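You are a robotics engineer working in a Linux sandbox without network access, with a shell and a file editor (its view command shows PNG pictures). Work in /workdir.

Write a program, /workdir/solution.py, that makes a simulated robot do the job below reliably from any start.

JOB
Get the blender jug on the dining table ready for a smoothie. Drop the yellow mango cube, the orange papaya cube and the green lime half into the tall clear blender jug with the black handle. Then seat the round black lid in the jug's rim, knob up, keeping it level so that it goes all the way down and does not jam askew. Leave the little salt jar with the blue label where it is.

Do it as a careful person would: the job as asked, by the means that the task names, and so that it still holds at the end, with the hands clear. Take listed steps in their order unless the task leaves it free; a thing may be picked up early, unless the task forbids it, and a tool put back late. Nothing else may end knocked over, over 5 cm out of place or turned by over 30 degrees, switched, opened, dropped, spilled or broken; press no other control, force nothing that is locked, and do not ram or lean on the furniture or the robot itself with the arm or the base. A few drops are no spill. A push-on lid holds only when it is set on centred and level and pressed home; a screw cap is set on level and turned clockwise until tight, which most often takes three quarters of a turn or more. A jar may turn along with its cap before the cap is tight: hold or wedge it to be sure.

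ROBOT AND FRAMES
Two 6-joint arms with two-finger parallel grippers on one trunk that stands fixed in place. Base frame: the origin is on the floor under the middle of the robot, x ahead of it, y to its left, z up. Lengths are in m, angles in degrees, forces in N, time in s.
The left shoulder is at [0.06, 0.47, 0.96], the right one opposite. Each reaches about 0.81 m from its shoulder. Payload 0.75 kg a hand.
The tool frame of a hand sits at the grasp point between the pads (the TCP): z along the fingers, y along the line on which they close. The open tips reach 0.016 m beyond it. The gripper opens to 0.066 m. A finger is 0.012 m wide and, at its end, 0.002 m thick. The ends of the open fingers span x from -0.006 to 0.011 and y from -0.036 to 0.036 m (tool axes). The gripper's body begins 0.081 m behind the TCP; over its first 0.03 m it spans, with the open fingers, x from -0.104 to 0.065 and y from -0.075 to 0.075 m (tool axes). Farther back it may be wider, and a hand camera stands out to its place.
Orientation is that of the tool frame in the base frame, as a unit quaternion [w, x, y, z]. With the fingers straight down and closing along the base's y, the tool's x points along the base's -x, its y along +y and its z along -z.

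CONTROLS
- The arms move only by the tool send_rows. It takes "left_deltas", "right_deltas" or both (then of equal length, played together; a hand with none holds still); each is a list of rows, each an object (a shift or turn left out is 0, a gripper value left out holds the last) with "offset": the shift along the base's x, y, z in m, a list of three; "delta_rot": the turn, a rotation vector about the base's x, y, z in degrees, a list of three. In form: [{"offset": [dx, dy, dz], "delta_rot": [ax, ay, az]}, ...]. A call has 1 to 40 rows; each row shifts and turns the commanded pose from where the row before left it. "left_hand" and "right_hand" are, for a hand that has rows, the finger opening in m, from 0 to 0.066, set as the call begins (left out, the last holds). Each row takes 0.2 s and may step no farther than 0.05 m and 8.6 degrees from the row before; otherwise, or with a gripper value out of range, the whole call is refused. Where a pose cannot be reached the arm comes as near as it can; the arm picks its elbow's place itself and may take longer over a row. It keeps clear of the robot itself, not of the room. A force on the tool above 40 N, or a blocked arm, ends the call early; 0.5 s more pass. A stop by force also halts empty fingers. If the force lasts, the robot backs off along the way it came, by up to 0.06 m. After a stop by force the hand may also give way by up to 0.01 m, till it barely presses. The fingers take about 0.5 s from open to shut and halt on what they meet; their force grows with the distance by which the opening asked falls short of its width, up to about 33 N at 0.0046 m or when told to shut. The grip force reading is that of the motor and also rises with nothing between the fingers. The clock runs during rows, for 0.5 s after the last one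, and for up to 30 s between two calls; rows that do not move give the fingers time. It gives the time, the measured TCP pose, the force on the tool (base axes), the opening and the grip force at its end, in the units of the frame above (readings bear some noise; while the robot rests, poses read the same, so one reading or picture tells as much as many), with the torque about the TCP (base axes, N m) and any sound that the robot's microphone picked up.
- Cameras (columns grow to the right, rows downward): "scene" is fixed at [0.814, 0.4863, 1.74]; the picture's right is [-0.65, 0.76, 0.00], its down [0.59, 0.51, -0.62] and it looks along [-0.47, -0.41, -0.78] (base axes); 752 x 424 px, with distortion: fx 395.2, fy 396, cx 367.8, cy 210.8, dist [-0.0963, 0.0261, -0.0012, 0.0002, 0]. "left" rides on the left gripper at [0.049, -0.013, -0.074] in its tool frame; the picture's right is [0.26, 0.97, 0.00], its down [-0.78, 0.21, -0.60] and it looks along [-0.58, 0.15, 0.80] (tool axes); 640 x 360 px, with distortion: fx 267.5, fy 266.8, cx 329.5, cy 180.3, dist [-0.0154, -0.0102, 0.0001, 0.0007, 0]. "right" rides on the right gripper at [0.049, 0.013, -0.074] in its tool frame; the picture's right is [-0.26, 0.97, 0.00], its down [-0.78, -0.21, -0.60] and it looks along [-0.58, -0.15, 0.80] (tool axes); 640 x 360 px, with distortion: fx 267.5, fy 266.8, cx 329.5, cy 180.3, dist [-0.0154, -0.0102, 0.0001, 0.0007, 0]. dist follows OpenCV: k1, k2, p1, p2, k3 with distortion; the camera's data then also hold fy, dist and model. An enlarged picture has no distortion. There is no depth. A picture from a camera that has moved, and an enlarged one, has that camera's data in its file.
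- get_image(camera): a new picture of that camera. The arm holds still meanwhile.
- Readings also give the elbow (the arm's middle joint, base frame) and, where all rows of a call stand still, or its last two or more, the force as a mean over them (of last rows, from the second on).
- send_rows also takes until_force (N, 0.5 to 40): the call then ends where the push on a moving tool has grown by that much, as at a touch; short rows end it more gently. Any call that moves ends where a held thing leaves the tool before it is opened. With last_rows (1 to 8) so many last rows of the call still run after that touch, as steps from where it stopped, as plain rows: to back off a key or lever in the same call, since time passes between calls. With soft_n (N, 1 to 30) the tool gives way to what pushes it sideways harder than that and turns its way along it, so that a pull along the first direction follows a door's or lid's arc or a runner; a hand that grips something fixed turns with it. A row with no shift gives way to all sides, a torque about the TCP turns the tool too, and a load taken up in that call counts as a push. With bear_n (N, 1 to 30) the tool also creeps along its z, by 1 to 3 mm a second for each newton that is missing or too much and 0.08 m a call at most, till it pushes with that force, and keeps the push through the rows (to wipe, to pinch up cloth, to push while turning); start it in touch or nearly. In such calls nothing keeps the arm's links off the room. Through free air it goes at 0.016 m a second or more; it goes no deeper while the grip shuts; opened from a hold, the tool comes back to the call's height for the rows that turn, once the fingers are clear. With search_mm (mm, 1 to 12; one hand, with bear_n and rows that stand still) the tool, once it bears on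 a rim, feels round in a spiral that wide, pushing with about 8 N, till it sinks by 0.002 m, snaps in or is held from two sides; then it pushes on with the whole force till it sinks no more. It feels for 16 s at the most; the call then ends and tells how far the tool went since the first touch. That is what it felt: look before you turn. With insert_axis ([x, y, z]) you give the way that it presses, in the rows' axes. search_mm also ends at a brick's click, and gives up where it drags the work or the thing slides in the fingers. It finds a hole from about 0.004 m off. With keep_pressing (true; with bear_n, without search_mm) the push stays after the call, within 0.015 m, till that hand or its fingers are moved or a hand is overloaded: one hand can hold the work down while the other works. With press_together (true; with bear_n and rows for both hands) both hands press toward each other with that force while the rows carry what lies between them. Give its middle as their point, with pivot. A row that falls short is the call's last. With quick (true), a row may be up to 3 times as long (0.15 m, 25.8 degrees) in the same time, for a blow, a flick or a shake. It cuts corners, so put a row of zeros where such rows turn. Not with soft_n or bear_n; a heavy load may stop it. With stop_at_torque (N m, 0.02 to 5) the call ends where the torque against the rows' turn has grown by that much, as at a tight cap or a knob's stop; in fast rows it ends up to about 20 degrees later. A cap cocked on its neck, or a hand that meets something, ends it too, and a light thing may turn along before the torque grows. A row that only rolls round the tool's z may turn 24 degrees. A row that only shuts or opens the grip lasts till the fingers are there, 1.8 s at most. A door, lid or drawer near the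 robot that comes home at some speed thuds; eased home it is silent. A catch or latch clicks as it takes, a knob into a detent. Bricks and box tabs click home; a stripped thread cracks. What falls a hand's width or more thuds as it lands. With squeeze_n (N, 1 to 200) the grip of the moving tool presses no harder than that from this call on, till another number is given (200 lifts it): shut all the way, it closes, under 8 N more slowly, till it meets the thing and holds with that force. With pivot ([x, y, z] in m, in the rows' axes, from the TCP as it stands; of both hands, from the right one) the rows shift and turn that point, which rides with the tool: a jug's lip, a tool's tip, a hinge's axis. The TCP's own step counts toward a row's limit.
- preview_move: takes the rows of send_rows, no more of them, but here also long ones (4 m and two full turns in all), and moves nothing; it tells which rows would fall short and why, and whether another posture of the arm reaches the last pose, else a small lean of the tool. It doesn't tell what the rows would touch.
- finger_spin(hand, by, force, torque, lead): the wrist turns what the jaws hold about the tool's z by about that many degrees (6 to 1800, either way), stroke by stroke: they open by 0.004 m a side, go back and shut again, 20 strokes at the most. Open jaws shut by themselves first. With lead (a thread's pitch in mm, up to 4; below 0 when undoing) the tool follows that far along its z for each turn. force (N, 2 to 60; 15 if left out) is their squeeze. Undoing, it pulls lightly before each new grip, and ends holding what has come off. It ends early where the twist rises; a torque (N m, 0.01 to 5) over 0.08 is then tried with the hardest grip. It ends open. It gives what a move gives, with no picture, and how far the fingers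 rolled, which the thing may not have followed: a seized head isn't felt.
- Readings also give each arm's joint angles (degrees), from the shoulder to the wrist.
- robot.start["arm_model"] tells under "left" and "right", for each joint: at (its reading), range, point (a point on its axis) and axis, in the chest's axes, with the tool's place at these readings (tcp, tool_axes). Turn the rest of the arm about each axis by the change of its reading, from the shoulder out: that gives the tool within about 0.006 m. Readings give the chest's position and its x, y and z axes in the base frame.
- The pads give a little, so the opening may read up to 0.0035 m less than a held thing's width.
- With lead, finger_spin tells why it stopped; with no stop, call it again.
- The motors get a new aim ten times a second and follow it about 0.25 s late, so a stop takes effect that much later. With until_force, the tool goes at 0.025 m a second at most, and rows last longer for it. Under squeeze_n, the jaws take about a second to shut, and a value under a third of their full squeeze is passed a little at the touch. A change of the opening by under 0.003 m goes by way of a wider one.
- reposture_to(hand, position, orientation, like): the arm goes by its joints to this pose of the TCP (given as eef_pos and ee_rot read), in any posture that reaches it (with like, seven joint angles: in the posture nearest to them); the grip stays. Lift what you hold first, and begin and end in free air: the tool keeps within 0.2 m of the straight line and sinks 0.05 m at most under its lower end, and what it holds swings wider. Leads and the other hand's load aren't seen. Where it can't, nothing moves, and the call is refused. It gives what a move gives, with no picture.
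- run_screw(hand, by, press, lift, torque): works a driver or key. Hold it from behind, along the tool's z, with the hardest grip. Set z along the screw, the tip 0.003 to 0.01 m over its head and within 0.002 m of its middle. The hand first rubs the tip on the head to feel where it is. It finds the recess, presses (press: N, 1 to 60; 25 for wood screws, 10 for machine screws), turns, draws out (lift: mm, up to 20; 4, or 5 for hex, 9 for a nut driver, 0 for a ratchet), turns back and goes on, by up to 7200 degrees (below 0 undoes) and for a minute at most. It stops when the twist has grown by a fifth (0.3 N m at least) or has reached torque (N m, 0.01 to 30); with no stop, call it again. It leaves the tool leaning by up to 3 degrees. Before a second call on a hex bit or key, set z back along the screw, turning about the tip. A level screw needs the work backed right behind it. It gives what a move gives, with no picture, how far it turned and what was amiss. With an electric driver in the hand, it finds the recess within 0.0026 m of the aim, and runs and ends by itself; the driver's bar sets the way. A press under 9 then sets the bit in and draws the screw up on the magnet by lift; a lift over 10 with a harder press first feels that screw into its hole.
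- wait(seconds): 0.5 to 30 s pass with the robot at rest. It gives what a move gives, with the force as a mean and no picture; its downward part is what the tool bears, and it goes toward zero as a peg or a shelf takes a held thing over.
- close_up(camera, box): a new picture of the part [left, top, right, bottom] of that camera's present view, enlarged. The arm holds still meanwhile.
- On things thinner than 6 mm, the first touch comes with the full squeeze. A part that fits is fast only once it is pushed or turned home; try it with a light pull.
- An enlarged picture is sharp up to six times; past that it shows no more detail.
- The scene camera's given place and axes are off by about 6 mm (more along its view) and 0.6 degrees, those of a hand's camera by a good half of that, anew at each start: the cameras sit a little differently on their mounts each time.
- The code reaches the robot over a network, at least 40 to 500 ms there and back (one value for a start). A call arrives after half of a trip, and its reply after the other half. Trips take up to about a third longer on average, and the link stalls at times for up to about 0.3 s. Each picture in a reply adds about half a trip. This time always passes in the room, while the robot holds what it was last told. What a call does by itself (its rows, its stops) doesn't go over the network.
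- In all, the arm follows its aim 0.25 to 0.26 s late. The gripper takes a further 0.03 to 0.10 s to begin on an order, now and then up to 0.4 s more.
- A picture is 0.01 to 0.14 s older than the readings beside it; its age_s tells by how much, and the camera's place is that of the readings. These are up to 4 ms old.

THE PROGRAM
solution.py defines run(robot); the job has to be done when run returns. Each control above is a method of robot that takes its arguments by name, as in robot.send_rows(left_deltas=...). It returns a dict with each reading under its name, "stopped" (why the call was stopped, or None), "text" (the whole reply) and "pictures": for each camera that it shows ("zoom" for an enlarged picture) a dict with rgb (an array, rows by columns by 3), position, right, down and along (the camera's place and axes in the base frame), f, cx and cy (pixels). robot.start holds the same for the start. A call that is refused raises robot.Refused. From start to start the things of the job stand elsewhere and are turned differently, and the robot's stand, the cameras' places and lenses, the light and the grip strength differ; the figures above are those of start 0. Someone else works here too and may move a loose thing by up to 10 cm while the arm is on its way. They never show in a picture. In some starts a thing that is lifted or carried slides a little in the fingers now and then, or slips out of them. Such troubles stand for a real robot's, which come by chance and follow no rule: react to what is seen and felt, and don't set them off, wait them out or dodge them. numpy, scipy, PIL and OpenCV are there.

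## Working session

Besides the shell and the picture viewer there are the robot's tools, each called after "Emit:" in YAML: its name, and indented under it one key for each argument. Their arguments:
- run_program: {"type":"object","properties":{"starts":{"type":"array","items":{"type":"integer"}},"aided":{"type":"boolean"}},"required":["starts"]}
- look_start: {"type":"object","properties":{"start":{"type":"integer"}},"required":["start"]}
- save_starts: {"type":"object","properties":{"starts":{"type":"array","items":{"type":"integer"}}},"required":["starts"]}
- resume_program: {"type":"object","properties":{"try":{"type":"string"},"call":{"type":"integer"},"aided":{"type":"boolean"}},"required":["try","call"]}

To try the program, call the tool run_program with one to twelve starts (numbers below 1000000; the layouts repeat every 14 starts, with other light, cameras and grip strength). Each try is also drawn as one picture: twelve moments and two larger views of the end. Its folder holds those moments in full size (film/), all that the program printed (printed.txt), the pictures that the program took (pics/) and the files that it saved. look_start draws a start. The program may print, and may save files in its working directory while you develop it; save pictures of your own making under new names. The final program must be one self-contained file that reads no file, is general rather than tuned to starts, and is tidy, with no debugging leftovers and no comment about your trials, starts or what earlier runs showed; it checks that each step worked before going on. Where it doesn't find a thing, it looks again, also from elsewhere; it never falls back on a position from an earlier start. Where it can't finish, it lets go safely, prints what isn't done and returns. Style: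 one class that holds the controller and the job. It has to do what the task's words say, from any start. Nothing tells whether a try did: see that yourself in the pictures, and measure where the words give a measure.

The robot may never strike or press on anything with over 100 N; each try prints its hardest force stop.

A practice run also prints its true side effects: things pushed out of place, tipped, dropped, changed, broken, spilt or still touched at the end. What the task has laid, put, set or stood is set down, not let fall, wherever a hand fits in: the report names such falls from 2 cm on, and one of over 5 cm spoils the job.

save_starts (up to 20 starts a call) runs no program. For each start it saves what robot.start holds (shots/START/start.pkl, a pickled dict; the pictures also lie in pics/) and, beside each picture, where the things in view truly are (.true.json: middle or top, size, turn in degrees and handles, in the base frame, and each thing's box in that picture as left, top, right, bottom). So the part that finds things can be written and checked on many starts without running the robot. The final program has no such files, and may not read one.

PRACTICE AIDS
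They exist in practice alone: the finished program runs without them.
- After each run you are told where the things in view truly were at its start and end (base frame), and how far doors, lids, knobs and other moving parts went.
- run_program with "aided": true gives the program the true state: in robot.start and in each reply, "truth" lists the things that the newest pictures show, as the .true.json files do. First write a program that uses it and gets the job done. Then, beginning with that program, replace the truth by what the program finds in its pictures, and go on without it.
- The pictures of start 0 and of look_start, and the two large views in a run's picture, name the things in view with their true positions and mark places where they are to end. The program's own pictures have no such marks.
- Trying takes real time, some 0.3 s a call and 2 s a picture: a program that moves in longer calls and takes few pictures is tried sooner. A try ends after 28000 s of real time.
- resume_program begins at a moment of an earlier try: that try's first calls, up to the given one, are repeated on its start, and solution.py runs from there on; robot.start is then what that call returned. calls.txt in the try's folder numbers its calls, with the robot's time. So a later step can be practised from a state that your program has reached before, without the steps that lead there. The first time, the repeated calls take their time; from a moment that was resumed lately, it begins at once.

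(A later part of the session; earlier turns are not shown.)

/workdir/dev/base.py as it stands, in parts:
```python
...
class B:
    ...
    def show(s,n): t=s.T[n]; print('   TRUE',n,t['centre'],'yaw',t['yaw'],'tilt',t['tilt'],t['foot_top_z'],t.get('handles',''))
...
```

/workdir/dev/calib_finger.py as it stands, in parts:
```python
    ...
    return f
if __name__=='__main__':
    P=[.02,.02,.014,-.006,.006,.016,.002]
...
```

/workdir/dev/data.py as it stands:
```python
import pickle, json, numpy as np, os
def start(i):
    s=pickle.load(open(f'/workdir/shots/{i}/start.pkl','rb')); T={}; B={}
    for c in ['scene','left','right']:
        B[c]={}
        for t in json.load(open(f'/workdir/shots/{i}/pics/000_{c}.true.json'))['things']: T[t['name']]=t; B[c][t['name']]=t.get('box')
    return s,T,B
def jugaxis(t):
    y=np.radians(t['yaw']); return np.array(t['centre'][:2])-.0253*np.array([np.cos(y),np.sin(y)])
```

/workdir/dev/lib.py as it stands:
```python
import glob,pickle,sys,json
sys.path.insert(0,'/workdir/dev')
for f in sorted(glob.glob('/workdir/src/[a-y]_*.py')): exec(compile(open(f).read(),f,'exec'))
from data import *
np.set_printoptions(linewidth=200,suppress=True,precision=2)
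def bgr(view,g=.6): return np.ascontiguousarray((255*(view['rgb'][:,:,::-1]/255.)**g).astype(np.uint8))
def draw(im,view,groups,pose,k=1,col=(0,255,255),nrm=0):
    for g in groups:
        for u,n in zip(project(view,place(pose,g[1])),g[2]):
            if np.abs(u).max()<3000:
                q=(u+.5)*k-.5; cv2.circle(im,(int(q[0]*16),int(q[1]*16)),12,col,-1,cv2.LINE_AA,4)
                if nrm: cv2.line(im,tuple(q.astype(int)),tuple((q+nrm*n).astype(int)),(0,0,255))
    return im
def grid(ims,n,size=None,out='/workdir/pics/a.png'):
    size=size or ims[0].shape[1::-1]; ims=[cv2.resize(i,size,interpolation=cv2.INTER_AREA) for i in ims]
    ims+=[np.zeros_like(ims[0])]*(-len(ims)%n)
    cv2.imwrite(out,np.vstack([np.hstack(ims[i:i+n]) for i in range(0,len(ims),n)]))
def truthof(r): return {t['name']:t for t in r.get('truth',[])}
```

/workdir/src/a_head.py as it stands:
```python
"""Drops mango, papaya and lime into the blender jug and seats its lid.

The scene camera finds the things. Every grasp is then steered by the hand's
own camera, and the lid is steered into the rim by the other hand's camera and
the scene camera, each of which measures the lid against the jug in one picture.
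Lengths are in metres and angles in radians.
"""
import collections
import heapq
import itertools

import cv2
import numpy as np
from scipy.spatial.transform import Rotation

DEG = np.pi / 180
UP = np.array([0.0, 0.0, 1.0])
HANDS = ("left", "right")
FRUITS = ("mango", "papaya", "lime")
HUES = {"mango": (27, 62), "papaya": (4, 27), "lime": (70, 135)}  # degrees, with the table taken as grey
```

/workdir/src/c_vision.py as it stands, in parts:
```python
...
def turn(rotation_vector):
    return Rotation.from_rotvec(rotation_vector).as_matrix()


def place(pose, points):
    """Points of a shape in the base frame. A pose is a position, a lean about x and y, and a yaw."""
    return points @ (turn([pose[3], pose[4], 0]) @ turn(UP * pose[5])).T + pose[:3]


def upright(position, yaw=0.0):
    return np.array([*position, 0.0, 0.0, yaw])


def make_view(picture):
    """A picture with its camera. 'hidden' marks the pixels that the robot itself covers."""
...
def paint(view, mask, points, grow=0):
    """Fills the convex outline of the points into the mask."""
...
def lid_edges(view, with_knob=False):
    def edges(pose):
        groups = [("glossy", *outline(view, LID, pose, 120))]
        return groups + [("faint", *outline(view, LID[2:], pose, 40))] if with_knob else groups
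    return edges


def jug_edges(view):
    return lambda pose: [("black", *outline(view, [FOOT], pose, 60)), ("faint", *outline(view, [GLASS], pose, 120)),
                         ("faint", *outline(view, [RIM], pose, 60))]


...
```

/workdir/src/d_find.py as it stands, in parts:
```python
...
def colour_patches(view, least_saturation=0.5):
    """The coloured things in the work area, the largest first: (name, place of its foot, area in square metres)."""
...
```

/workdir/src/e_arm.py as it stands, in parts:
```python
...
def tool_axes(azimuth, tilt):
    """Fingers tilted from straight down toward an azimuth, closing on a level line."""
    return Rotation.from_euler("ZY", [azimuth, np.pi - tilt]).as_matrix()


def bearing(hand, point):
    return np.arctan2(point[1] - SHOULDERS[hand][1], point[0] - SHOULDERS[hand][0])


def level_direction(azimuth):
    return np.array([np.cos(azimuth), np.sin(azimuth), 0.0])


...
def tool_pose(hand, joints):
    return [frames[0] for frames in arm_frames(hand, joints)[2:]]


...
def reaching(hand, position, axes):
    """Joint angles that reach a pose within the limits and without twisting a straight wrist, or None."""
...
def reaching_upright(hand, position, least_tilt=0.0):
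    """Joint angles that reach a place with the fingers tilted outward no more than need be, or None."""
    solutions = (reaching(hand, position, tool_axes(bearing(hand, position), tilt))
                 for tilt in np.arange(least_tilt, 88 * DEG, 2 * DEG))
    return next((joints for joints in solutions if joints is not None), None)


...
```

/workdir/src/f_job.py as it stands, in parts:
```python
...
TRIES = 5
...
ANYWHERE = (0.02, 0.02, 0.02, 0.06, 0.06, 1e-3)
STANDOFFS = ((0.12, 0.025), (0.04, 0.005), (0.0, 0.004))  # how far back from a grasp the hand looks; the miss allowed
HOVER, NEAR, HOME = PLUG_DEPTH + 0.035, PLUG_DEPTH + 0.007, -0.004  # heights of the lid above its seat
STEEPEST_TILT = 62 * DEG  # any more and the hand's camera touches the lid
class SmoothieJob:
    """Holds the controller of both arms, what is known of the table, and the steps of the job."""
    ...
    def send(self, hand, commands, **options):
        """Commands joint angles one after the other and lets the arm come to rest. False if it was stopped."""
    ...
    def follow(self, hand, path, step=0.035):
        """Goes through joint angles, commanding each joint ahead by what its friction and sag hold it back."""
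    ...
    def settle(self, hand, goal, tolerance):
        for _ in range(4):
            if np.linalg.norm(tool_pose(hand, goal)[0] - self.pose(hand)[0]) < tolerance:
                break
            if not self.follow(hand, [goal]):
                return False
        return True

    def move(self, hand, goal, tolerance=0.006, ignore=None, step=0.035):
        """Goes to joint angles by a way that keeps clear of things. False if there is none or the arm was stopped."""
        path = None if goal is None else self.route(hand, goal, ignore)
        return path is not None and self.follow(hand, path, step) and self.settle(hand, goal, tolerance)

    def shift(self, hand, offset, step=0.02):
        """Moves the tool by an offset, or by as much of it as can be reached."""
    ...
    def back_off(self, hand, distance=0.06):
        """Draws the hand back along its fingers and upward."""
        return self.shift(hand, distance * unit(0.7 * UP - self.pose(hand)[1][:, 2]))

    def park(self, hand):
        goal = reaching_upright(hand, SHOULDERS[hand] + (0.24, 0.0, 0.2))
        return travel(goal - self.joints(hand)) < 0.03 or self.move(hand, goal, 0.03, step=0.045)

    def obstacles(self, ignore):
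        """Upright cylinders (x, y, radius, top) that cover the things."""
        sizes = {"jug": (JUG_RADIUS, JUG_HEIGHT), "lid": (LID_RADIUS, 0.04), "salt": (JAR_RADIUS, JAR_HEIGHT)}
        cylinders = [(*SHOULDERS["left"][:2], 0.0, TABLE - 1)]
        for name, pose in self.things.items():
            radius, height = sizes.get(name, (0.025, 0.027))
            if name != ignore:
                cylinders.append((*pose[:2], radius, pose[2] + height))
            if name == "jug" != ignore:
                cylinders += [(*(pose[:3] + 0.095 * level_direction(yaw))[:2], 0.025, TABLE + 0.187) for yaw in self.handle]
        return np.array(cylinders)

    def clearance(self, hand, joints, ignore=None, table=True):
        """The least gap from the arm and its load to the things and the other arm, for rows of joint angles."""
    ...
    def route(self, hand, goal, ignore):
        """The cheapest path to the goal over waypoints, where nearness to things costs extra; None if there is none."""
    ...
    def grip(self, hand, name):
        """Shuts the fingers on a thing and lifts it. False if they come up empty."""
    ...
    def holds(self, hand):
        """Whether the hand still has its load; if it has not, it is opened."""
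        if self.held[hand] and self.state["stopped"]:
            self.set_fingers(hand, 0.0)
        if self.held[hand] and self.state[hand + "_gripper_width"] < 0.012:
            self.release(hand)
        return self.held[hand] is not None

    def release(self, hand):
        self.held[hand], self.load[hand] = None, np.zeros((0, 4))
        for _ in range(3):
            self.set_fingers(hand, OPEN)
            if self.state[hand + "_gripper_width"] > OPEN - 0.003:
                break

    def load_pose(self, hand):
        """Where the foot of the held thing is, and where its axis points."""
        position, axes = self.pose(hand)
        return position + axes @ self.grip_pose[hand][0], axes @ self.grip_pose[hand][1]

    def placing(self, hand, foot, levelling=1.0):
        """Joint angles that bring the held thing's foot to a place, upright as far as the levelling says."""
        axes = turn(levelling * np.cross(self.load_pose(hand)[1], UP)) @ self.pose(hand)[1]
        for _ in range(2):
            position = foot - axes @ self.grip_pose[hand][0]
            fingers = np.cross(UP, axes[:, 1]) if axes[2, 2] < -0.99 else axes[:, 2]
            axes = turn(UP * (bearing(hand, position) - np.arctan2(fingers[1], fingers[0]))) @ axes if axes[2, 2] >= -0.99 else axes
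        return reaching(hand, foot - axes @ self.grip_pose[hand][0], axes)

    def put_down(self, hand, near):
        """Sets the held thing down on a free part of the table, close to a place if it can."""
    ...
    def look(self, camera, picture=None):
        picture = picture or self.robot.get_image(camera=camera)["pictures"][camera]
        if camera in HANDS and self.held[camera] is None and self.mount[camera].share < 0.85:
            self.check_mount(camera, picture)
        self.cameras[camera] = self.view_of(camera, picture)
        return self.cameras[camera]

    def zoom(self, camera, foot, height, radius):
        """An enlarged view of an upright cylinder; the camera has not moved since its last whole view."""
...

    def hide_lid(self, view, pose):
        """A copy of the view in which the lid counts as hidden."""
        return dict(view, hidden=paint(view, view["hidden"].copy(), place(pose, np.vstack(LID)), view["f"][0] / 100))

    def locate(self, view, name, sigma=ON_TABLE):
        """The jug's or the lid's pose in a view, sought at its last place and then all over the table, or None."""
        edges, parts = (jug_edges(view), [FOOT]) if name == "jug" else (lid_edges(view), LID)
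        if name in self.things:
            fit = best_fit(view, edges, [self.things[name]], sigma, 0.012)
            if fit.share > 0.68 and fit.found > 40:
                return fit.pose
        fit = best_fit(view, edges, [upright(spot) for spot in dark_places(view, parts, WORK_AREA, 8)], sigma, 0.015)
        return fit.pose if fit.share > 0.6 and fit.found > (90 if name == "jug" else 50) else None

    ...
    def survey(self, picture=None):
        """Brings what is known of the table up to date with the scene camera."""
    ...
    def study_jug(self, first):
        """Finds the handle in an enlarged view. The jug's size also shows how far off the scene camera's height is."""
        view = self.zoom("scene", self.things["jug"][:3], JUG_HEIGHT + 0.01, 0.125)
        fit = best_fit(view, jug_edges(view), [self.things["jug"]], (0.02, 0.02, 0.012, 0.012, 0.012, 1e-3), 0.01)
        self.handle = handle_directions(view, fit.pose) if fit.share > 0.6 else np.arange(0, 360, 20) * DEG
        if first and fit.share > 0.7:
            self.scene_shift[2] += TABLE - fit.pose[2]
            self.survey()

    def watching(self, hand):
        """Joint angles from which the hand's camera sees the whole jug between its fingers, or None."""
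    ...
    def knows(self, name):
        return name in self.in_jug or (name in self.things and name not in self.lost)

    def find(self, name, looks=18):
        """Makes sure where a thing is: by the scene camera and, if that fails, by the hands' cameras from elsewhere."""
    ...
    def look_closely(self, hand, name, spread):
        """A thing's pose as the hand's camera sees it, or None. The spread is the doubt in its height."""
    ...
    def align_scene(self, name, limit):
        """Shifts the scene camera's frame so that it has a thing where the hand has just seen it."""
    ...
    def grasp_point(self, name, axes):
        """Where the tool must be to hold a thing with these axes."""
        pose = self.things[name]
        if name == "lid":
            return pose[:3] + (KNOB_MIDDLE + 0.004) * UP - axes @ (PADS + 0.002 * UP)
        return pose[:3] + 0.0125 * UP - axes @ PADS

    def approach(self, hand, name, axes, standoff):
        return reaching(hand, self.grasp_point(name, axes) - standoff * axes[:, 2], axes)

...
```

```bash
cd /workdir; python3 - <<'E'
s=open('src/a_head.py').read()
s=s.replace('HANDS = ("left", "right")\n','HANDS = ("left", "right")\nOTHER = {"left": "right", "right": "left"}\n')
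open('src/a_head.py','w').write(s)
s=open('src/f_job.py').read()
def rep(a,b):
    global s
    assert s.count(a)==1,a
    s=s.replace(a,b)
rep('''            fingers = np.cross(UP, axes[:, 1]) if axes[2, 2] < -0.99 else axes[:, 2]
            axes = turn(UP * (bearing(hand, position) - np.arctan2(fingers[1], fingers[0]))) @ axes if axes[2, 2] >= -0.99 else axes
''','''            ahead = axes[:, 2] if axes[2, 2] > -0.97 else -axes[:, 0]
            axes = turn(UP * (bearing(hand, position) - np.arctan2(ahead[1], ahead[0]))) @ axes
''')
rep('for _ in range(2):\n            position = foot','for _ in range(3):\n            position = foot')
rep('''            radius, height = sizes.get(name, (0.025, 0.027))
            if name != ignore:
                cylinders.append((*pose[:2], radius, pose[2] + height))
            if name == "jug" != ignore:
''','''            if name == ignore:
                continue
            radius, height = sizes.get(name, (0.025, 0.027))
            cylinders.append((*pose[:2], radius, pose[2] + height))
            if name == "jug":
''')
rep('''    def hide_lid(self, view, pose):
        """A copy of the view in which the lid counts as hidden."""
        return dict(view, hidden=paint(view, view["hidden"].copy(), place(pose, np.vstack(LID)), view["f"][0] / 100))
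''','''    def without_lid(self, view, pose=None):
        """The view with the lid counted as hidden: at a given pose, or else if it is held or on the jug."""
        if pose is None and "lid" in self.things and self.things["lid"][2] > TABLE + 0.1:
            pose = self.things["lid"]
        for hand in HANDS:
            if pose is None and self.held[hand] == "lid":
                pose = upright(self.load_pose(hand)[0])
        if pose is None:
            return view
        return dict(view, hidden=paint(view, view["hidden"].copy(), place(pose, np.vstack(LID)), view["f"][0] / 100))
''')
rep('''        edges, parts = (jug_edges(view), [FOOT])''','''        view = self.without_lid(view)
        edges, parts = (jug_edges(view), [FOOT])''')
rep('''        view = self.zoom("scene", self.things["jug"][:3], JUG_HEIGHT + 0.01, 0.125)''','''        view = self.without_lid(self.zoom("scene", self.things["jug"][:3], JUG_HEIGHT + 0.01, 0.125))''')
s=s[:s.index('    def approach(')]+'''    def approach(self, hand, name, grasp, standoff):
        """Joint angles that stand back from a grasp, which is a swing from the arm's plane and a tilt."""
        axes = tool_axes(bearing(hand, self.things[name]) + grasp[0], grasp[1])
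        return reaching(hand, self.grasp_point(name, axes) - standoff * axes[:, 2], axes)

    def choose_grasp(self, hand, name, tilts):
        """The best grasp, after its cost: clear of other things, upright, and square on a cube."""
        pose, now, best = self.things[name], self.pose(hand)[1], (np.inf, None)
        for swing, tilt in itertools.product(sorted(np.arange(-90, 91, 7.5) * DEG, key=abs), tilts):
            azimuth = bearing(hand, pose) + swing
            askew = abs((azimuth - pose[5] + 45 * DEG) % (90 * DEG) - 45 * DEG) if name in ("mango", "papaya") else 0
            cost = 0.5 * abs(swing) + tilt + (askew / (12 * DEG)) ** 2 + 0.1 * np.linalg.norm(tool_axes(azimuth, tilt) - now)
            if cost < best[0]:
                joints = [self.approach(hand, name, (swing, tilt), standoff) for standoff in (-0.01, 0.04, 0.08, 0.13)]
                if all(angles is not None for angles in joints):
                    gap = self.clearance(hand, joints, name, table=False).min()
                    cost += (max(0.04 - gap, 0) / 0.012) ** 2 + 2 * np.ptp(np.array(joints)[:, 3])
                    if gap > 0.004 and cost < best[0]:
                        best = (cost, (swing, tilt))
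        return best

    def take(self, hand, name, tilts):
        """Steers the hand onto a thing, looking at it from ever closer, then grips and lifts it."""
        stage, grasp = 0, None
        for _ in range(14):
            standoff, allowed = STANDOFFS[stage]
            if grasp is None or self.approach(hand, name, grasp, standoff) is None:
                grasp = self.choose_grasp(hand, name, tilts)[1]
            if grasp is None or not self.move(hand, self.approach(hand, name, grasp, standoff), allowed / 2,
                                              name if stage else None, 0.035 if stage < 2 else 0.012):
                break
            aimed = self.things[name].copy()
            if stage == 0:
                self.survey()
            seen = self.look_closely(hand, name, 0.004 if stage else 0.01)
            if seen is not None:
                self.things[name] = seen
                self.lost.discard(name)
                self.align_scene(name, 0.012 if stage else 0.04)
            elif stage == 0 and np.linalg.norm(self.things[name][:2] - aimed[:2]) < 0.02:
                self.lost.add(name)
                break
            position, axes = self.pose(hand)
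            miss = np.inf if seen is None else np.linalg.norm(self.grasp_point(name, axes) - standoff * axes[:, 2] - position)
            if stage == 0:
                stage, grasp = int(miss < allowed), None
            elif miss < allowed and stage == 2:
                return self.grip(hand, name)
            elif miss < allowed:
                stage += 1
            elif miss > 0.03 or (stage == 2 and miss > 0.009):
                self.back_off(hand, 0.04)
                stage, grasp = (0, None) if miss > 0.03 else (1, grasp)
        if stage:
            self.back_off(hand)
        return False

    # ------------------------------------------------------------ fruit

    def over_jug(self, hand, height):
        """Joint angles that hold a fruit over the jug's opening, about that high above the rim, or None."""
        rim = self.things["jug"][:3] + JUG_HEIGHT * UP
        for short, more in itertools.product((0.005, 0.015, 0.025), (0.0, 0.015, -0.015, 0.03, -0.03)):
            joints = reaching_upright(hand, rim - short * level_direction(bearing(hand, rim)) + (height + more) * UP, 20 * DEG)
            if joints is not None and self.clearance(hand, joints)[0] > 0.012:
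                return joints
        return None

    def drop_in_jug(self, hand):
        """Carries the held fruit over the jug and lets go once the jug is seen to stand under it."""
        for _ in range(TRIES):
            aimed = self.things["jug"].copy()
            arrived = (self.move(hand, self.over_jug(hand, 0.085), 0.008) and self.holds(hand)
                       and self.move(hand, self.over_jug(hand, 0.047), 0.004, step=0.02))
            if not self.holds(hand) or not self.find("jug"):
                return False
            if arrived and np.linalg.norm(self.things["jug"][:2] - aimed[:2]) < 0.01:
                self.release(hand)
                return True
        return False

    def add_fruit(self, name):
        """Gets a fruit into the jug, picking it up anew as often as it slips or lands beside it."""
        tilts, dropped = np.arange(0, 51, 5) * DEG, False
        for attempt in range(TRIES + 1):
            if not self.find(name, 6 if dropped else 18):
                return dropped
            if name in self.in_jug or attempt == TRIES or not self.knows("jug") and not self.find("jug"):
                break
            costs = {hand: self.choose_grasp(hand, name, tilts)[0] + (0 if self.over_jug(hand, 0.047) is not None else 100)
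                     for hand in HANDS}
            hand = min(HANDS, key=costs.get)
            self.park(OTHER[hand])
            if self.take(hand, name, tilts):
                dropped = costs[hand] < 100 and self.drop_in_jug(hand)
                if self.holds(hand):
                    self.put_down(hand, np.array([0.38, 0.0]))
                    if self.held[hand]:
                        break
            self.park(hand)
        return name in self.in_jug

    # ------------------------------------------------------------ lid

    def seating_tilts(self, hand):
        """The tilts of the fingers with which a hand can hold the lid level over the jug."""
        joints = reaching_upright(hand, self.things["jug"][:3] + SEAT + (HOVER + KNOB_MIDDLE + 0.015) * UP, 25 * DEG)
        return [] if joints is None else np.arange(np.pi - joints[[1, 2, 4]].sum(), STEEPEST_TILT + 0.01, 4 * DEG)

    def post_watcher(self, watcher):
        """Brings a hand to watch the jug, and measures the jug in its view and in the scene's."""
        self.jug_seen_by = {}
        if self.find("jug"):
            seen = {"scene": self.things["jug"]}
            if self.move(watcher, self.watching(watcher), 0.02):
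                self.wait(0.5)
                seen[watcher] = self.locate(self.look(watcher), "jug", ANYWHERE)
            for camera, pose in seen.items():
                if pose is not None:
                    view = self.without_lid(self.zoom(camera, pose[:3], JUG_HEIGHT + 0.08, 0.085))
                    fit = best_fit(view, jug_edges(view), [pose], ANYWHERE, 0.008)
                    if fit.share > 0.55 and fit.found > 70:
                        self.jug_seen_by[camera] = fit.pose
        return bool(self.jug_seen_by)

    def wait(self, seconds):
        self.state = self.robot.wait(seconds=seconds)

    def measure_in(self, camera, expected, reach):
        """The lid's offset from its seat and its lean, with their covariance, from one picture; or None."""
        jug = self.jug_seen_by[camera]
        view = self.zoom(camera, jug[:3], JUG_HEIGHT + 0.08, 0.085)
        guess = np.r_[place(jug, SEAT + expected[:3]), jug[3:5] + expected[3:], 0.0]
        lid = best_fit(view, lid_edges(view), [guess], (0.02, 0.02, 0.02, 0.15, 0.15, 1e-3), reach)
        if lid.share < 0.5 or lid.found < 30:
            return None
        view = self.without_lid(view, lid.pose)
        again = best_fit(view, jug_edges(view), [jug], (0.01, 0.01, 0.0005, 0.002, 0.002, 1e-3), 0.006)
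        if again.share < 0.55 or again.found < 30:
            return None
        if np.linalg.norm(again.pose[:2] - jug[:2]) > 0.002:
            jug = self.jug_seen_by[camera] = again.pose
        offset = (lid.pose[:3] - jug[:3]) @ turn([*jug[3:5], 0]) - SEAT
        line = np.r_[lid.pose[:3] - view["origin"], 0, 0]
        doubt = lid.covariance[:5, :5] + np.outer(line, line) * 0.005 ** 2 + np.diag(np.square([4e-4] * 3 + [0.01] * 2))
        return np.r_[offset, lid.pose[3:5] - jug[3:5]], doubt

    def measure_lid(self, expected, reach=0.008):
        """The lid's offset from its seat (x, y, z) and its lean (about x, y) from the watching cameras, or None."""
        results = [result for camera in self.jug_seen_by if (result := self.measure_in(camera, expected, reach))]
        if not results:
            return None
        weights = [np.linalg.inv(doubt) for _, doubt in results]
        return np.linalg.solve(sum(weights), sum(w @ value for w, (value, _) in zip(weights, results)))

    def measure_held_lid(self, hand, reach):
        """Measures the held lid, and sets the jug's place and the lid's lean in the hand to match."""
        foot, axis = self.load_pose(hand)
        measured = self.measure_lid(np.r_[foot - self.things["jug"][:3] - SEAT, np.cross(UP, axis)[:2]], reach)
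        if measured is not None:
            self.things["jug"][:3] = foot - measured[:3] - SEAT
            self.grip_pose[hand] = self.grip_pose[hand][0], turn([*measured[3:], 0]) @ UP @ self.pose(hand)[1]
        return measured

    def lid_at(self, hand, height, short=0.0):
        """Joint angles that hold the lid at a height over its seat, as level as the arm can, or None."""
        seat = self.things["jug"][:3] + SEAT
        foot = seat + height * UP - short * level_direction(bearing(hand, seat))
        return next((joints for levelling in (1.0, 0.7, 0.4, 0.0)
                     if (joints := self.placing(hand, foot, levelling)) is not None), None)

    def is_home(self, measured):
        return (measured is not None and np.linalg.norm(measured[:2]) < 0.008 and measured[2] < 0.003
                and np.linalg.norm(measured[3:]) < 2.2 * DEG)

    def line_up_lid(self, hand):
        """Brings the lid level and centred to just above the rim. False if that cannot be done or seen."""
        height = HOVER
        if not self.move(hand, self.lid_at(hand, height), 0.003, step=0.025):
            return False
        for attempt in range(9):
            measured = self.measure_held_lid(hand, 0.01 if attempt else 0.02) if self.holds(hand) else None
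            if measured is None:
                return False
            aside, lean = np.linalg.norm(measured[:2]), np.linalg.norm(measured[3:])
            if height == NEAR and aside < 0.0012 + 0.0002 * attempt and lean < (1 + 0.3 * attempt) * DEG:
                return True
            height = NEAR if aside < 0.012 and lean < 4 * DEG else HOVER
            goal = self.lid_at(hand, height)
            if goal is None or not (self.follow(hand, [goal], 0.01) and self.settle(hand, goal, 0.0009)):
                return False
        return False

    def press_lid_home(self, hand):
        """Lowers the lined-up lid into the rim and presses it lightly. Whether it is then seen to be home."""
        free_lag, home = self.lag[hand].copy(), False
        path = [self.lid_at(hand, height) for height in (PLUG_DEPTH, PLUG_DEPTH / 3, HOME)]
        for _ in range(3):
            if any(joints is None for joints in path) or not self.follow(hand, path, 0.004) or not self.holds(hand):
                break
            measured = self.measure_held_lid(hand, 0.008)
            if measured is None or measured[2] > PLUG_DEPTH - 0.003 or np.linalg.norm(measured[3:]) > 4 * DEG:
                break
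            if self.is_home(measured) and len(path) == 1:
                home = True
                break
            path = [self.lid_at(hand, min(measured[2], 0) + HOME)]
        self.lag[hand] = free_lag
        self.send(hand, [self.joints(hand) - free_lag.mean(0)])
        return home

    def seat_lid(self, hand):
        """Seats the held lid while the other hand and the scene camera watch, lets go and checks it."""
        for _ in range(3):
            if not self.holds(hand) or not self.move(hand, self.lid_at(hand, HOVER + 0.02, 0.2), 0.015):
                return
            if not self.holds(hand) or not self.post_watcher(OTHER[hand]):
                return
            if self.line_up_lid(hand) and self.press_lid_home(hand):
                self.release(hand)
                self.things["lid"] = upright(self.things["jug"][:3] + SEAT)
                self.back_off(hand, 0.07)
                self.park(hand)
                return
            self.shift(hand, 0.03 * UP)

    def check_lid(self):
        """Looks whether the lid, with no hand on it, sits in the rim; if it lies askew there, notes its pose."""
        measured = self.measure_lid(np.zeros(5), 0.012)
        self.lid_seated = self.is_home(measured)
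        if measured is not None:
            self.things["lid"] = np.r_[self.things["jug"][:3] + SEAT + measured[:3], measured[3:], 0.0]
        else:
            self.things.pop("lid", None)

    def close_jug(self):
        """Gets the lid seated, by way of a place on the table where the hand that reaches the jug can take it."""
        for _ in range(TRIES):
            if self.lid_seated or not (self.find("jug") and (self.knows("lid") or self.find("lid"))):
                return
            tilts = {hand: self.seating_tilts(hand) for hand in HANDS}
            able = [hand for hand in HANDS if len(tilts[hand])]
            if not able:
                return
            costs = {hand: self.choose_grasp(hand, "lid", tilts[hand])[0] for hand in HANDS}
            direct = min(costs.values()) < np.inf
            if not direct:
                tilts = dict.fromkeys(HANDS, np.arange(25, 61, 5) * DEG)
                costs = {hand: self.choose_grasp(hand, "lid", tilts[hand])[0] for hand in HANDS}
            hand = min(HANDS, key=costs.get)
            self.park(OTHER[hand])
            self.jug_seen_by = {}
            if self.take(hand, "lid", tilts[hand]) and direct:
                self.seat_lid(hand)
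            if self.holds(hand):
                self.park(OTHER[hand])
                if not self.put_down(hand, np.array([0.4, 0.3 * SHOULDERS[able[0]][1]])) and self.held[hand]:
                    return
            elif self.jug_seen_by:
                self.park(hand)
                self.check_lid()
            for hand in HANDS:
                self.park(hand)

    # ------------------------------------------------------------ all of it

    def finish(self):
        """Sets down whatever is still held and takes both hands clear."""
        for hand in HANDS:
            if self.holds(hand):
                self.put_down(hand, self.pose(hand)[0])
            self.park(hand)

    def run(self):
        added = []
        try:
            for hand in HANDS:
                self.look(hand, self.robot.start["pictures"][hand])
            self.survey(self.robot.start["pictures"]["scene"])
            self.find("salt", looks=1)
            added = [name for name in FRUITS if self.add_fruit(name)]
            if len(added) == len(FRUITS):
                self.close_jug()
        except self.robot.Refused as refusal:
            print("A call was refused:", refusal)
        self.finish()
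        for name in FRUITS:
            if name not in added:
                print(f"Not done: the {name} is not in the jug.")
            elif name not in self.in_jug:
                print(f"Not sure: the {name} was let go over the jug but not seen in it.")
        print("The lid is seated." if self.lid_seated else "Not done: the lid is not seated.")


def run(robot):
    SmoothieJob(robot).run()
'''
rep('HOVER, NEAR, HOME =','SEAT = (JUG_HEIGHT - PLUG_DEPTH) * UP  # the seated lid\'s foot, from the jug\'s\nHOVER, NEAR, HOME =')
open('src/f_job.py','w').write(s)
E
cat > dev/tail.py <<'E'


# ======================= development tracing (not part of the final program)
import pickle as _pk, time as _time
np.set_printoptions(linewidth=220, suppress=True, precision=4)
class _Rec:
    def __init__(s, robot):
        s.r, s.start, s.Refused, s.log, s.T, s.n, s.np = robot, robot.start, robot.Refused, [], {}, 0, 0
        s.keep('start', {}, robot.start)
    def keep(s, name, kw, r):
        q = dict(r)
        if q.get('pictures'):
            q['pictures'] = {c: dict(p, rgb=cv2.imencode('.png', np.asarray(p['rgb']))[1]) for c, p in q['pictures'].items()}
            s.np += 1
        s.log.append((name, kw, q))
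        for t in r.get('truth') or []: s.T[t['name'].split()[-1] if 'blender' in t['name'] else t['name'].split()[0]] = t
    def __getattr__(s, name):
        def call(**kw):
            r = getattr(s.r, name)(**kw); s.n += 1; s.keep(name, kw, r)
            if r.get('stopped'): print(f'   !! call {s.n} STOPPED', r['stopped'][:150])
            if r.get('heard'): print(f'   .. call {s.n} heard', r['heard'])
            return r
        return call
def _true(job, name):
    t = job.robot.T.get(name)
    if t is None: return None
    c = np.array(t['centre'], float)
    if name == 'jug': c -= 0.0253 * level_direction(t['yaw'] * DEG)
    c[2] = t['foot_top_z'][0] if name != 'lid' else c[2] - .0195
    return c
def _mm(v): return '(' + ' '.join(f'{1e3*x:.1f}' for x in v) + ')'
def _dg(v): return '(' + ' '.join(f'{x/DEG:.1f}' for x in v) + ')'
def _wrap(name, fmt):
    f = getattr(SmoothieJob, name)
    def g(self, *a, **k):
        n0 = self.robot.n; r = f(self, *a, **k); text = fmt(self, r, n0, *a, **k)
        if text: print(f'[{self.robot.n:3d} t{self.state["time"]:5.1f}] {name} {text}')
        return r
    setattr(SmoothieJob, name, g)
def _err(j, n, p):
    t = _true(j, n); return _mm(p[:3] - t) if t is not None else _mm(p[:3])
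_last = [None]
def _bf(*a, _f=best_fit):
    r = _f(*a); _last.append(r); return r
best_fit = _bf
def _mv(j, r, n0, h, goal, tol=.006, *a, **k):
    if goal is None: return f'{h[0]} NO GOAL'
    e = j.pose(h)[0] - tool_pose(h, goal)[0]
    if not r or j.robot.n - n0 > 3 or np.linalg.norm(e) > tol: return f'{h[0]} ok={r} calls {j.robot.n-n0} at {_mm(j.pose(h)[0])} err {_mm(e)}'
_wrap('move', _mv)
_wrap('survey', lambda j, r, n0, *a: (' '.join(f'{n}{_err(j,n,p)}' for n, p in j.things.items()) + f' shift {_mm(j.scene_shift)} h{len(j.handle)}' if a else '') + (f' LOST {j.lost}' if j.lost else ''))
_wrap('find', lambda j, r, n0, n, *a, **k: f'{n} -> {r} calls {j.robot.n-n0} in_jug {j.in_jug}' if not r or j.robot.n - n0 > 2 else '')
def _lc(j, r, n0, h, n, sp):
    if r is None: return f'{h[0]} {n} NOT SEEN {_last[-1].share:.2f} {_last[-1].found}'
    p, R = j.pose(h); old = j.things[n]; j.things[n] = r; m = (j.grasp_point(n, R) - p) @ R; j.things[n] = old
    return f'{h[0]} {n} tilt {np.arccos(-R[2,2])/DEG:.0f} in tool {_mm(m)} vs true {_err(j,n,r)} lean/yaw {_dg(r[3:])} share {max(f.share for f in _last[-(1 if n=="lid" else 2 if n=="lime" else 3):]):.2f}'
_wrap('look_closely', _lc)
_wrap('grip', lambda j, r, n0, h, n: f'{n} -> {r} width {j.state[h+"_gripper_width"]}')
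_wrap('release', lambda j, r, n0, h: f'{h[0]} at {_mm(j.pose(h)[0])} tilt {np.arccos(-j.pose(h)[1][2,2])/DEG:.0f} jug est {_err(j,"jug",j.things["jug"])} shift {_mm(j.scene_shift)}')
_wrap('put_down', lambda j, r, n0, *a: f'-> {r}')
_wrap('take', lambda j, r, n0, h, n, t: '' if r else f'{n} FAILED')
_wrap('post_watcher', lambda j, r, n0, h: ' '.join(f'{c} {_err(j,"jug",p)} {_dg(p[3:5])}' for c, p in j.jug_seen_by.items()) + ' ' + ' '.join(f'{f.share:.2f}/{f.found}' for f in _last[-2:]))
_parts = []
def _mi(j, r, n0, c, *a):
    _parts.append(f'{c[0]} ' + ('None' if r is None else f'{_mm(r[0][:3])}{_dg(r[0][3:])}') + ' ' + ' '.join(f'{f.share:.2f}/{f.found}' for f in _last[-2:]))
_wrap('measure_in', _mi)
def _ml(j, r, n0, *a):
    t = f' TRUE {_mm(_true(j,"lid")-_true(j,"jug")-SEAT)} tilt {j.robot.T["lid"]["tilt"]}' if 'lid' in j.robot.T else ''
    s = ('None' if r is None else f'{_mm(r[:3])}{_dg(r[3:])}') + t + ' | ' + ' | '.join(_parts); _parts.clear(); return s
_wrap('measure_lid', _ml)
_wrap('line_up_lid', lambda j, r, n0, h: '' if r else 'FAILED')
_wrap('press_lid_home', lambda j, r, n0, h: f'-> {r}')
def run(robot):
    rec = _Rec(robot)
    try:
        job = SmoothieJob(rec); job.run(); print('pictures', rec.np, 'calls', rec.n, 'time', job.state['time'])
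    finally:
        if not hasattr(robot, 'replay'): _pk.dump(rec.log, open('log.pkl', 'wb'))
E
cat > dev/build.sh <<'E'
#!/bin/bash
cd /workdir; cat src/[a-y]_*.py > solution.py
[ "$1" = final ] || cat dev/tail.py >> solution.py
python3 -m py_compile solution.py && wc -l solution.py; rm -rf __pycache__
E
chmod +x dev/build.sh; dev/build.sh
cat > dev/t9.py <<'E'
# dry run of planning on the saved starts, with true places
from lib import *
import time,types
for i in range(14):
    s,T,B=start(i); job=SmoothieJob(types.SimpleNamespace(start=s))
    job.things={n:upright([*T[k]['centre'][:2],.82],T[k]['yaw']*DEG) for n,k in [('mango','mango chunk'),('papaya','papaya chunk'),('lime','lime half'),('lid','blender lid')]}
    job.things['jug']=upright([*jugaxis(T['blender jug']),.82]); job.handle=[T['blender jug']['yaw']*DEG]
    for c in ('left','scene'):
        for n,p,a in colour_patches(make_view(s['pictures'][c])):
            if n=='salt': job.things['salt']=upright(p)
    row=f'{i:2d} '; t0=time.time()
    for n in FRUITS:
        c,g=job.choose_grasp('left',n,np.arange(0,51,5)*DEG); q=job.approach('left',n,g,0)
        r=job.route('left',job.approach('left',n,g,.12),None)
        row+=f"{n[0]} c{c:.1f} sw{g[0]/DEG:.0f} t{g[1]/DEG:.0f} gap{job.clearance('left',q,n,False)[0]*1e3:.0f} r{r and len(r)} | "; job.things.pop(n)
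    q=job.over_jug('left',.047); r=job.route('left',job.over_jug('left',.085),None); row+=f"drop t{180-q[[1,2,4]].sum()/DEG:.0f} r{r and len(r)} | "
    for h in HANDS:
        t=job.seating_tilts(h); c,g=job.choose_grasp(h,'lid',t); row+=f"{h[0]} {t[0]/DEG if len(t) else -1:.0f} c{c:.1f} w{job.watching(h) is not None} "
    print(row,f'{time.time()-t0:.1f}s')
E
cd dev; python3 t9.py
```

```text
1309 solution.py
 0 m c1.7 sw52 t40 gap45 r1 | p c3.0 sw0 t25 gap26 r1 | l c0.1 sw0 t0 gap144 r1 | drop t30 r1 | l 37 c0.9 wTrue r 57 c1.2 wTrue  0.3s
 1 m c3.8 sw22 t30 gap27 r1 | p c1.5 sw-45 t35 gap49 r1 | l c0.0 sw0 t0 gap188 r1 | drop t20 r1 | l 25 cinf wTrue r 47 c1.0 wTrue  0.7s
 2 m c0.5 sw-30 t0 gap43 r1 | p c0.8 sw-22 t15 gap37 r1 | l c0.0 sw0 t0 gap166 r1 | drop t22 r1 | l 29 c1.8 wTrue r 53 c1.1 wTrue  0.2s
 3 m c1.3 sw-30 t30 gap50 r1 | p c0.6 sw15 t20 gap50 r1 | l c0.0 sw0 t0 gap179 r1 | drop t48 r1 | l 55 cinf wTrue r 45 c0.9 wTrue  0.4s
 4 m c0.4 sw45 t0 gap60 r1 | p c0.6 sw-7 t15 gap38 r1 | l c0.0 sw0 t0 gap213 r1 | drop t24 r1 | l 31 cinf wTrue r 37 c0.8 wTrue  0.3s
 5 m c0.2 sw0 t5 gap41 r1 | p c1.5 sw-60 t30 gap49 r1 | l c0.0 sw0 t0 gap205 r1 | drop t20 r1 | l 25 c1.1 wTrue r -1 cinf wTrue  0.5s
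 6 m c0.6 sw7 t0 gap37 r1 | p c0.4 sw0 t15 gap45 r1 | l c0.1 sw0 t0 gap163 r1 | drop t46 r1 | l 53 cinf wTrue r 47 c1.0 wTrue  0.3s
 7 m c0.2 sw7 t0 gap51 r1 | p c0.7 sw-7 t20 gap40 r1 | l c0.1 sw0 t0 gap217 r1 | drop t60 r1 | l -1 cinf wTrue r 55 c1.1 wTrue  0.3s
 8 m c0.5 sw52 t0 gap60 r1 | p c0.7 sw-22 t20 gap49 r1 | l c0.0 sw0 t0 gap207 r1 | drop t20 r1 | l 25 cinf wTrue r 45 c0.9 wTrue  0.3s
 9 m c1.8 sw-15 t25 gap34 r1 | p c8.5 sw7 t40 gap13 r1 | l c0.0 sw0 t0 gap136 r1 | drop t24 r1 | l 31 cinf wTrue r 33 c0.7 wTrue  0.5s
10 m c0.7 sw7 t15 gap38 r1 | p c0.3 sw-22 t0 gap41 r1 | l c0.1 sw0 t0 gap216 r1 | drop t34 r1 | l 41 c0.9 wTrue r 59 c1.2 wTrue  0.4s
11 m c0.8 sw52 t10 gap39 r1 | p c0.7 sw-15 t20 gap41 r1 | l c0.0 sw0 t0 gap191 r1 | drop t24 r1 | l 31 cinf wTrue r 37 c0.8 wTrue  0.2s
12 m c0.2 sw-7 t0 gap44 r1 | p c3.5 sw30 t20 gap31 r2 | l c0.0 sw0 t0 gap156 r1 | drop t20 r1 | l 25 c1.2 wTrue r 49 c1.0 wTrue  0.8s
13 m c0.4 sw-30 t0 gap39 r1 | p c5.0 sw-75 t30 gap27 r1 | l c0.0 sw0 t0 gap241 r1 | drop t40 r1 | l 45 c1.1 wTrue r -1 cinf wTrue  0.3s/workdir/src/f_job.py:146: RuntimeWarning: invalid value encountered in arccos
  tilt = min(np.arccos(-axes[2, 2]) for _, axes in poses)
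```

```bash
cd /workdir; sed -i 's/tilt = min(np.arccos(-axes\[2, 2\]) for _, axes in poses)/tilt = min(np.arctan2(np.hypot(*axes[:2, 2]), -axes[2, 2]) for _, axes in poses)/' src/f_job.py; sed -i 's/np.arccos(-R\[2,2\])/np.arccos(min(1,-R[2,2]))/' dev/tail.py; dev/build.sh; wc -l src/*
```

```text
1309 solution.py
   22 src/a_head.py
   38 src/b_shapes.py
  203 src/c_vision.py
  117 src/d_find.py
  106 src/e_arm.py
  745 src/f_job.py
 1231 total
```

Emit:
run_program:
  starts: [0]
  aided: true

```text
start 0: the program ran to its end; ended at 182 s after 100 calls; force stops 0; side effects: none; picture: runs/009_start0/film.png
truly, at the start (base frame, m): mango chunk middle [0.358, 0.138, 0.831], turned 4.0 degrees; blender jug middle [0.504, 0.065, 0.923], turned 151.0 degrees; papaya chunk middle [0.594, 0.301, 0.831], turned 77.0 degrees; lime half middle [0.313, 0.333, 0.833], turned 150.0 degrees; blender lid middle [0.39, -0.173, 0.839], turned -135.0 degrees
truly, at the end (base frame, m): mango chunk middle [0.506, 0.027, 0.858], turned -35.0 degrees; blender jug middle [0.504, 0.065, 0.923], turned 151.0 degrees; papaya chunk middle [0.504, 0.079, 0.86], turned 133.0 degrees; lime half middle [0.555, 0.03, 0.868], turned 3.0 degrees; blender lid middle [0.39, -0.173, 0.839], turned -135.0 degrees
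 38.7) vs true (12.3 11.4 -0.5) lean/yaw (0.6 -0.3 2.9) share 0.92
[ 15 t 13.7] look_closely l mango tilt 40 in tool (0.0 -1.9 -0.2) vs true (11.8 10.2 1.0) lean/yaw (0.6 -0.2 2.8) share 0.88
[ 17 t 19.8] grip mango -> True width 0.0243
   .. call 21 heard thud
[ 21 t 28.3] release l at (534.3 66.4 1073.2) tilt 30 jug est (12.5 12.3 0.0) shift (15.3 15.0 -10.9)
[ 30 t 50.5] find mango -> True calls 8 in_jug set()
[ 30 t 50.5] take mango FAILED
[ 31 t 50.5] survey  LOST {'mango'}
[ 38 t 68.1] find mango -> True calls 8 in_jug set()
[ 38 t 68.1] take mango FAILED
[ 39 t 68.1] survey  LOST {'mango'}
[ 46 t 85.7] find mango -> True calls 8 in_jug set()
[ 46 t 85.7] take mango FAILED
[ 47 t 85.7] survey  LOST {'mango'}
[ 54 t103.2] find mango -> True calls 8 in_jug set()
[ 54 t103.2] take mango FAILED
[ 55 t103.2] survey  LOST {'mango'}
[ 62 t120.7] find mango -> True calls 8 in_jug set()
[ 63 t120.7] survey  LOST {'mango'}
[ 66 t125.9] survey  LOST {'mango'}
[ 67 t125.9] look_closely l papaya tilt 25 in tool (7.8 -8.0 119.9) vs true (-0.8 4.1 -8.3) lean/yaw (0.1 0.0 75.5) share 0.92
[ 69 t129.0] look_closely l papaya tilt 35 in tool (-8.5 -2.3 41.1) vs true (2.8 -1.9 -5.8) lean/yaw (-0.1 0.2 74.7) share 0.92
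[ 71 t130.5] look_closely l papaya tilt 35 in tool (1.6 2.3 39.0) vs true (2.8 -0.9 -6.0) lean/yaw (0.0 0.1 74.7) share 0.92
[ 73 t133.8] look_closely l papaya tilt 35 in tool (-0.7 2.5 -2.5) vs true (3.3 -0.1 -3.8) lean/yaw (0.1 0.3 74.5) share 0.92
[ 75 t139.7] grip papaya -> True width 0.0285
[ 78 t146.1] survey  LOST {'mango'}
   .. call 79 heard thud
[ 79 t147.7] release l at (527.4 59.6 1072.5) tilt 30 jug est (4.9 1.5 0.0) shift (7.6 4.0 -10.9)
[ 81 t152.4] survey  LOST {'mango'}
[ 83 t152.4] survey  LOST {'mango'}
[ 85 t156.2] survey  LOST {'mango'}
[ 86 t156.2] look_closely l lime tilt 1 in tool (5.4 -0.7 119.5) vs true (-3.7 4.4 -3.0) lean/yaw (0.0 0.0 -0.0) share 0.92
[ 88 t158.4] look_closely l lime tilt 0 in tool (-3.8 1.4 38.0) vs true (-0.9 3.6 -0.5) lean/yaw (0.0 0.1 0.0) share 0.92
[ 90 t161.0] look_closely l lime tilt 0 in tool (-1.0 2.0 -1.4) vs true (0.7 3.5 0.1) lean/yaw (0.1 0.2 0.0) share 0.85
[ 92 t165.1] grip lime -> True width 0.0495
[ 96 t174.2] survey  LOST {'mango'}
   .. call 97 heard thud
[ 97 t176.2] release l at (519.7 58.6 1069.9) tilt 30 jug est (-3.1 4.0 0.0) shift (-0.4 6.2 -10.9)
[ 99 t180.9] survey  LOST {'mango'}
Not done: the mango is not in the jug.
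Not done: the lid is not seated.
pictures 49 calls 100 time 180.9
```

```bash
cd /workdir; head -8 runs/009_start0/printed.txt; cat > dev/show.py <<'E'
# usage: show.py run call call ... : pictures taken at those calls
from lib import *
def load(run):
    L=pickle.load(open(glob.glob(f'/workdir/runs/{run}*/log.pkl')[0],'rb')); return L
def pic(L,n,cam=None):
    P=L[n][2]['pictures']; p=P[cam] if cam else list(P.values())[0]; return dict(p,rgb=cv2.imdecode(p['rgb'],1))
if __name__=='__main__':
    L=load(sys.argv[1]); ims=[]
    if len(sys.argv)==2: print(' '.join(f"{n}:{x[0][0]}{x[1].get('camera','')[:1]}" for n,x in enumerate(L) if x[2].get('pictures'))); sys.exit()
    for a in sys.argv[2:]:
        im=bgr(make_view(pic(L,int(a),'scene' if a=='0' else None)),.75); cv2.putText(im,a,(5,25),0,.8,(0,255,255),2); ims.append(im)
    grid(ims,min(3,len(ims)) if len(ims)!=4 else 2,(640,360))
E
cd dev; python3 show.py 009
```

```text
[  2 t  0.0] survey salt(637.1 247.4 820.0) lime(1.1 -2.6 0.0) jug(-2.8 -2.9 0.0) papaya(-4.3 -4.1 0.0) mango(-3.6 -4.8 0.0) lid(-2.6 -4.0 0.5) shift (0.0 0.0 -10.9) h1
[  7 t  5.4] look_closely l mango tilt 40 in tool (-16.5 15.1 134.6) vs true (14.9 14.6 -1.1) lean/yaw (0.2 -0.1 3.1) share 0.92
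[ 10 t  7.4] look_closely l mango tilt 40 in tool (3.6 1.9 120.7) vs true (12.9 14.8 -2.0) lean/yaw (0.2 -0.0 2.8) share 0.92
[ 13 t 11.0] look_closely l mango tilt 39 in tool (-1.5 -3.2 38.7) vs true (12.3 11.4 -0.5) lean/yaw (0.6 -0.3 2.9) share 0.92
[ 15 t 13.7] look_closely l mango tilt 40 in tool (0.0 -1.9 -0.2) vs true (11.8 10.2 1.0) lean/yaw (0.6 -0.2 2.8) share 0.88
[ 17 t 19.8] grip mango -> True width 0.0243
   .. call 21 heard thud
[ 21 t 28.3] release l at (534.3 66.4 1073.2) tilt 30 jug est (12.5 12.3 0.0) shift (15.3 15.0 -10.9)Traceback (most recent call last):
  File "/workdir/dev/show.py", line 8, in <module>
    L=load(sys.argv[1]); ims=[]
  File "/workdir/dev/show.py", line 4, in load
    L=pickle.load(open(glob.glob(f'/workdir/runs/{run}*/log.pkl')[0],'rb')); return L
                       ~~~~~~~~~~~~~~~~~~~~~~~~~~~~~~~~~~~~~~~~~~^^^
IndexError: list index out of range
```

```bash
cd /workdir; ls -la runs/009_start0; ls runs/009_start0/pics | grep png | tr '\n' ' '; head -5 runs/009_start0/calls.txt; tail -3 runs/009_start0/printed.txt; ls runs/002_start0
```

```text
total 1448
drwxr-xr-x  4 agent agent    4096 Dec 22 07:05 .
drwxr-xr-x 18 agent agent    4096 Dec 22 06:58 ..
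-rw-r--r--  1 agent agent    2020 Jan  1  1970 calls.txt
drwxr-xr-x  2 agent agent    4096 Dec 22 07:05 film
-rw-r--r--  1 agent agent 1380548 Jan  1  1970 film.png
drwxr-xr-x  2 agent agent    4096 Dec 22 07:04 pics
-rw-r--r--  1 agent agent    2984 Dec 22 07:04 printed.txt
-rw-r--r--  1 agent agent   70341 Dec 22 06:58 solution.py
000_left.png 000_right.png 000_scene.png 001_zoom.png 002_scene.png 003_scene.png 004_scene.png 006_scene.png 007_left.png 009_scene.png 010_left.png 013_left.png 016_left.png 023_scene.png 027_scene.png 028_zoom.png 030_left.png 034_right.png 037_scene.png 038_zoom.png 040_left.png 044_right.png 047_scene.png 048_zoom.png 050_left.png 054_right.png 057_scene.png 058_zoom.png 060_left.png 064_right.png 067_scene.png 068_zoom.png 070_left.png 074_right.png 077_scene.png 080_scene.png 081_left.png 083_left.png 085_left.png 088_left.png 094_scene.png 097_scene.png 098_zoom.png 099_scene.png 101_scene.png 102_left.png 104_left.png 106_left.png 114_scene.png 117_scene.png 118_zoom.png 1 0.4 s close_up
2 0.7 s get_image
3 0.9 s get_image
4 1.2 s get_image
5 5.4 s send_rows
Not done: the mango is not in the jug.
Not done: the lid is not seated.
pictures 49 calls 100 time 180.9
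calls.txt
film
film.png
log.pkl
pics
printed.txt
solution.py
```

```bash
cd /workdir; python3 - <<'E'
s=open('dev/tail.py').read()
s=s.replace("dict(p, rgb=cv2.imencode('.png', np.asarray(p['rgb']))[1])","dict(p, rgb=None)")
open('dev/tail.py','w').write(s)
E
cat > dev/show.py <<'E'
# usage: show.py run call call ... : pictures taken at those calls
from lib import *
def load(run):
    d=glob.glob(f'/workdir/runs/{run}*/')[0]; L=pickle.load(open(d+'log.pkl','rb'))
    files=[f for f in sorted(glob.glob(d+'pics/*.png')) if not os.path.basename(f).startswith('000')]
    for n,x in enumerate(L):
        for c,p in (x[2].get('pictures') or {}).items(): p['file']=d+f'pics/000_{c}.png' if n==0 else files.pop(0)
    return L
def filled(p): return dict(p,rgb=cv2.imread(p['file'])[:,:,::-1].copy())
def pic(L,n,cam=None):
    P=L[n][2]['pictures']; return filled(P[cam] if cam else list(P.values())[0])
if __name__=='__main__':
    L=load(sys.argv[1]); ims=[]
    if len(sys.argv)==2: print(' '.join(f"{n}:{x[0][0]}{x[1].get('camera','')[:1]}" for n,x in enumerate(L) if x[2].get('pictures'))); sys.exit()
    for a in sys.argv[2:]:
        im=bgr(make_view(pic(L,int(a),'scene' if a=='0' else None)),.75); cv2.putText(im,a,(5,25),0,.8,(0,255,255),2); ims.append(im)
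    grid(ims,min(3,len(ims)) if len(ims)!=4 else 2,(640,360))
E
cd dev; python3 - <<'E'
from lib import *
grid([bgr({'rgb':cv2.imread(f'../runs/009_start0/pics/{n}.png')[:,:,::-1]},.75) for n in ('023_scene','028_zoom','030_left','034_right','098_zoom','118_zoom')],3,(640,360))
E
cat ../runs/009_start0/pics/028_zoom.json
```

```text
{"position": [0.814, 0.4863, 1.74], "right": [-0.6511, 0.759, 0.0], "down": [0.5934, 0.509, -0.6236], "along": [-0.4733, -0.406, -0.7818], "f": 1391.4, "cx": 601.7, "cy": 48.7, "age_s": 0.086}
```

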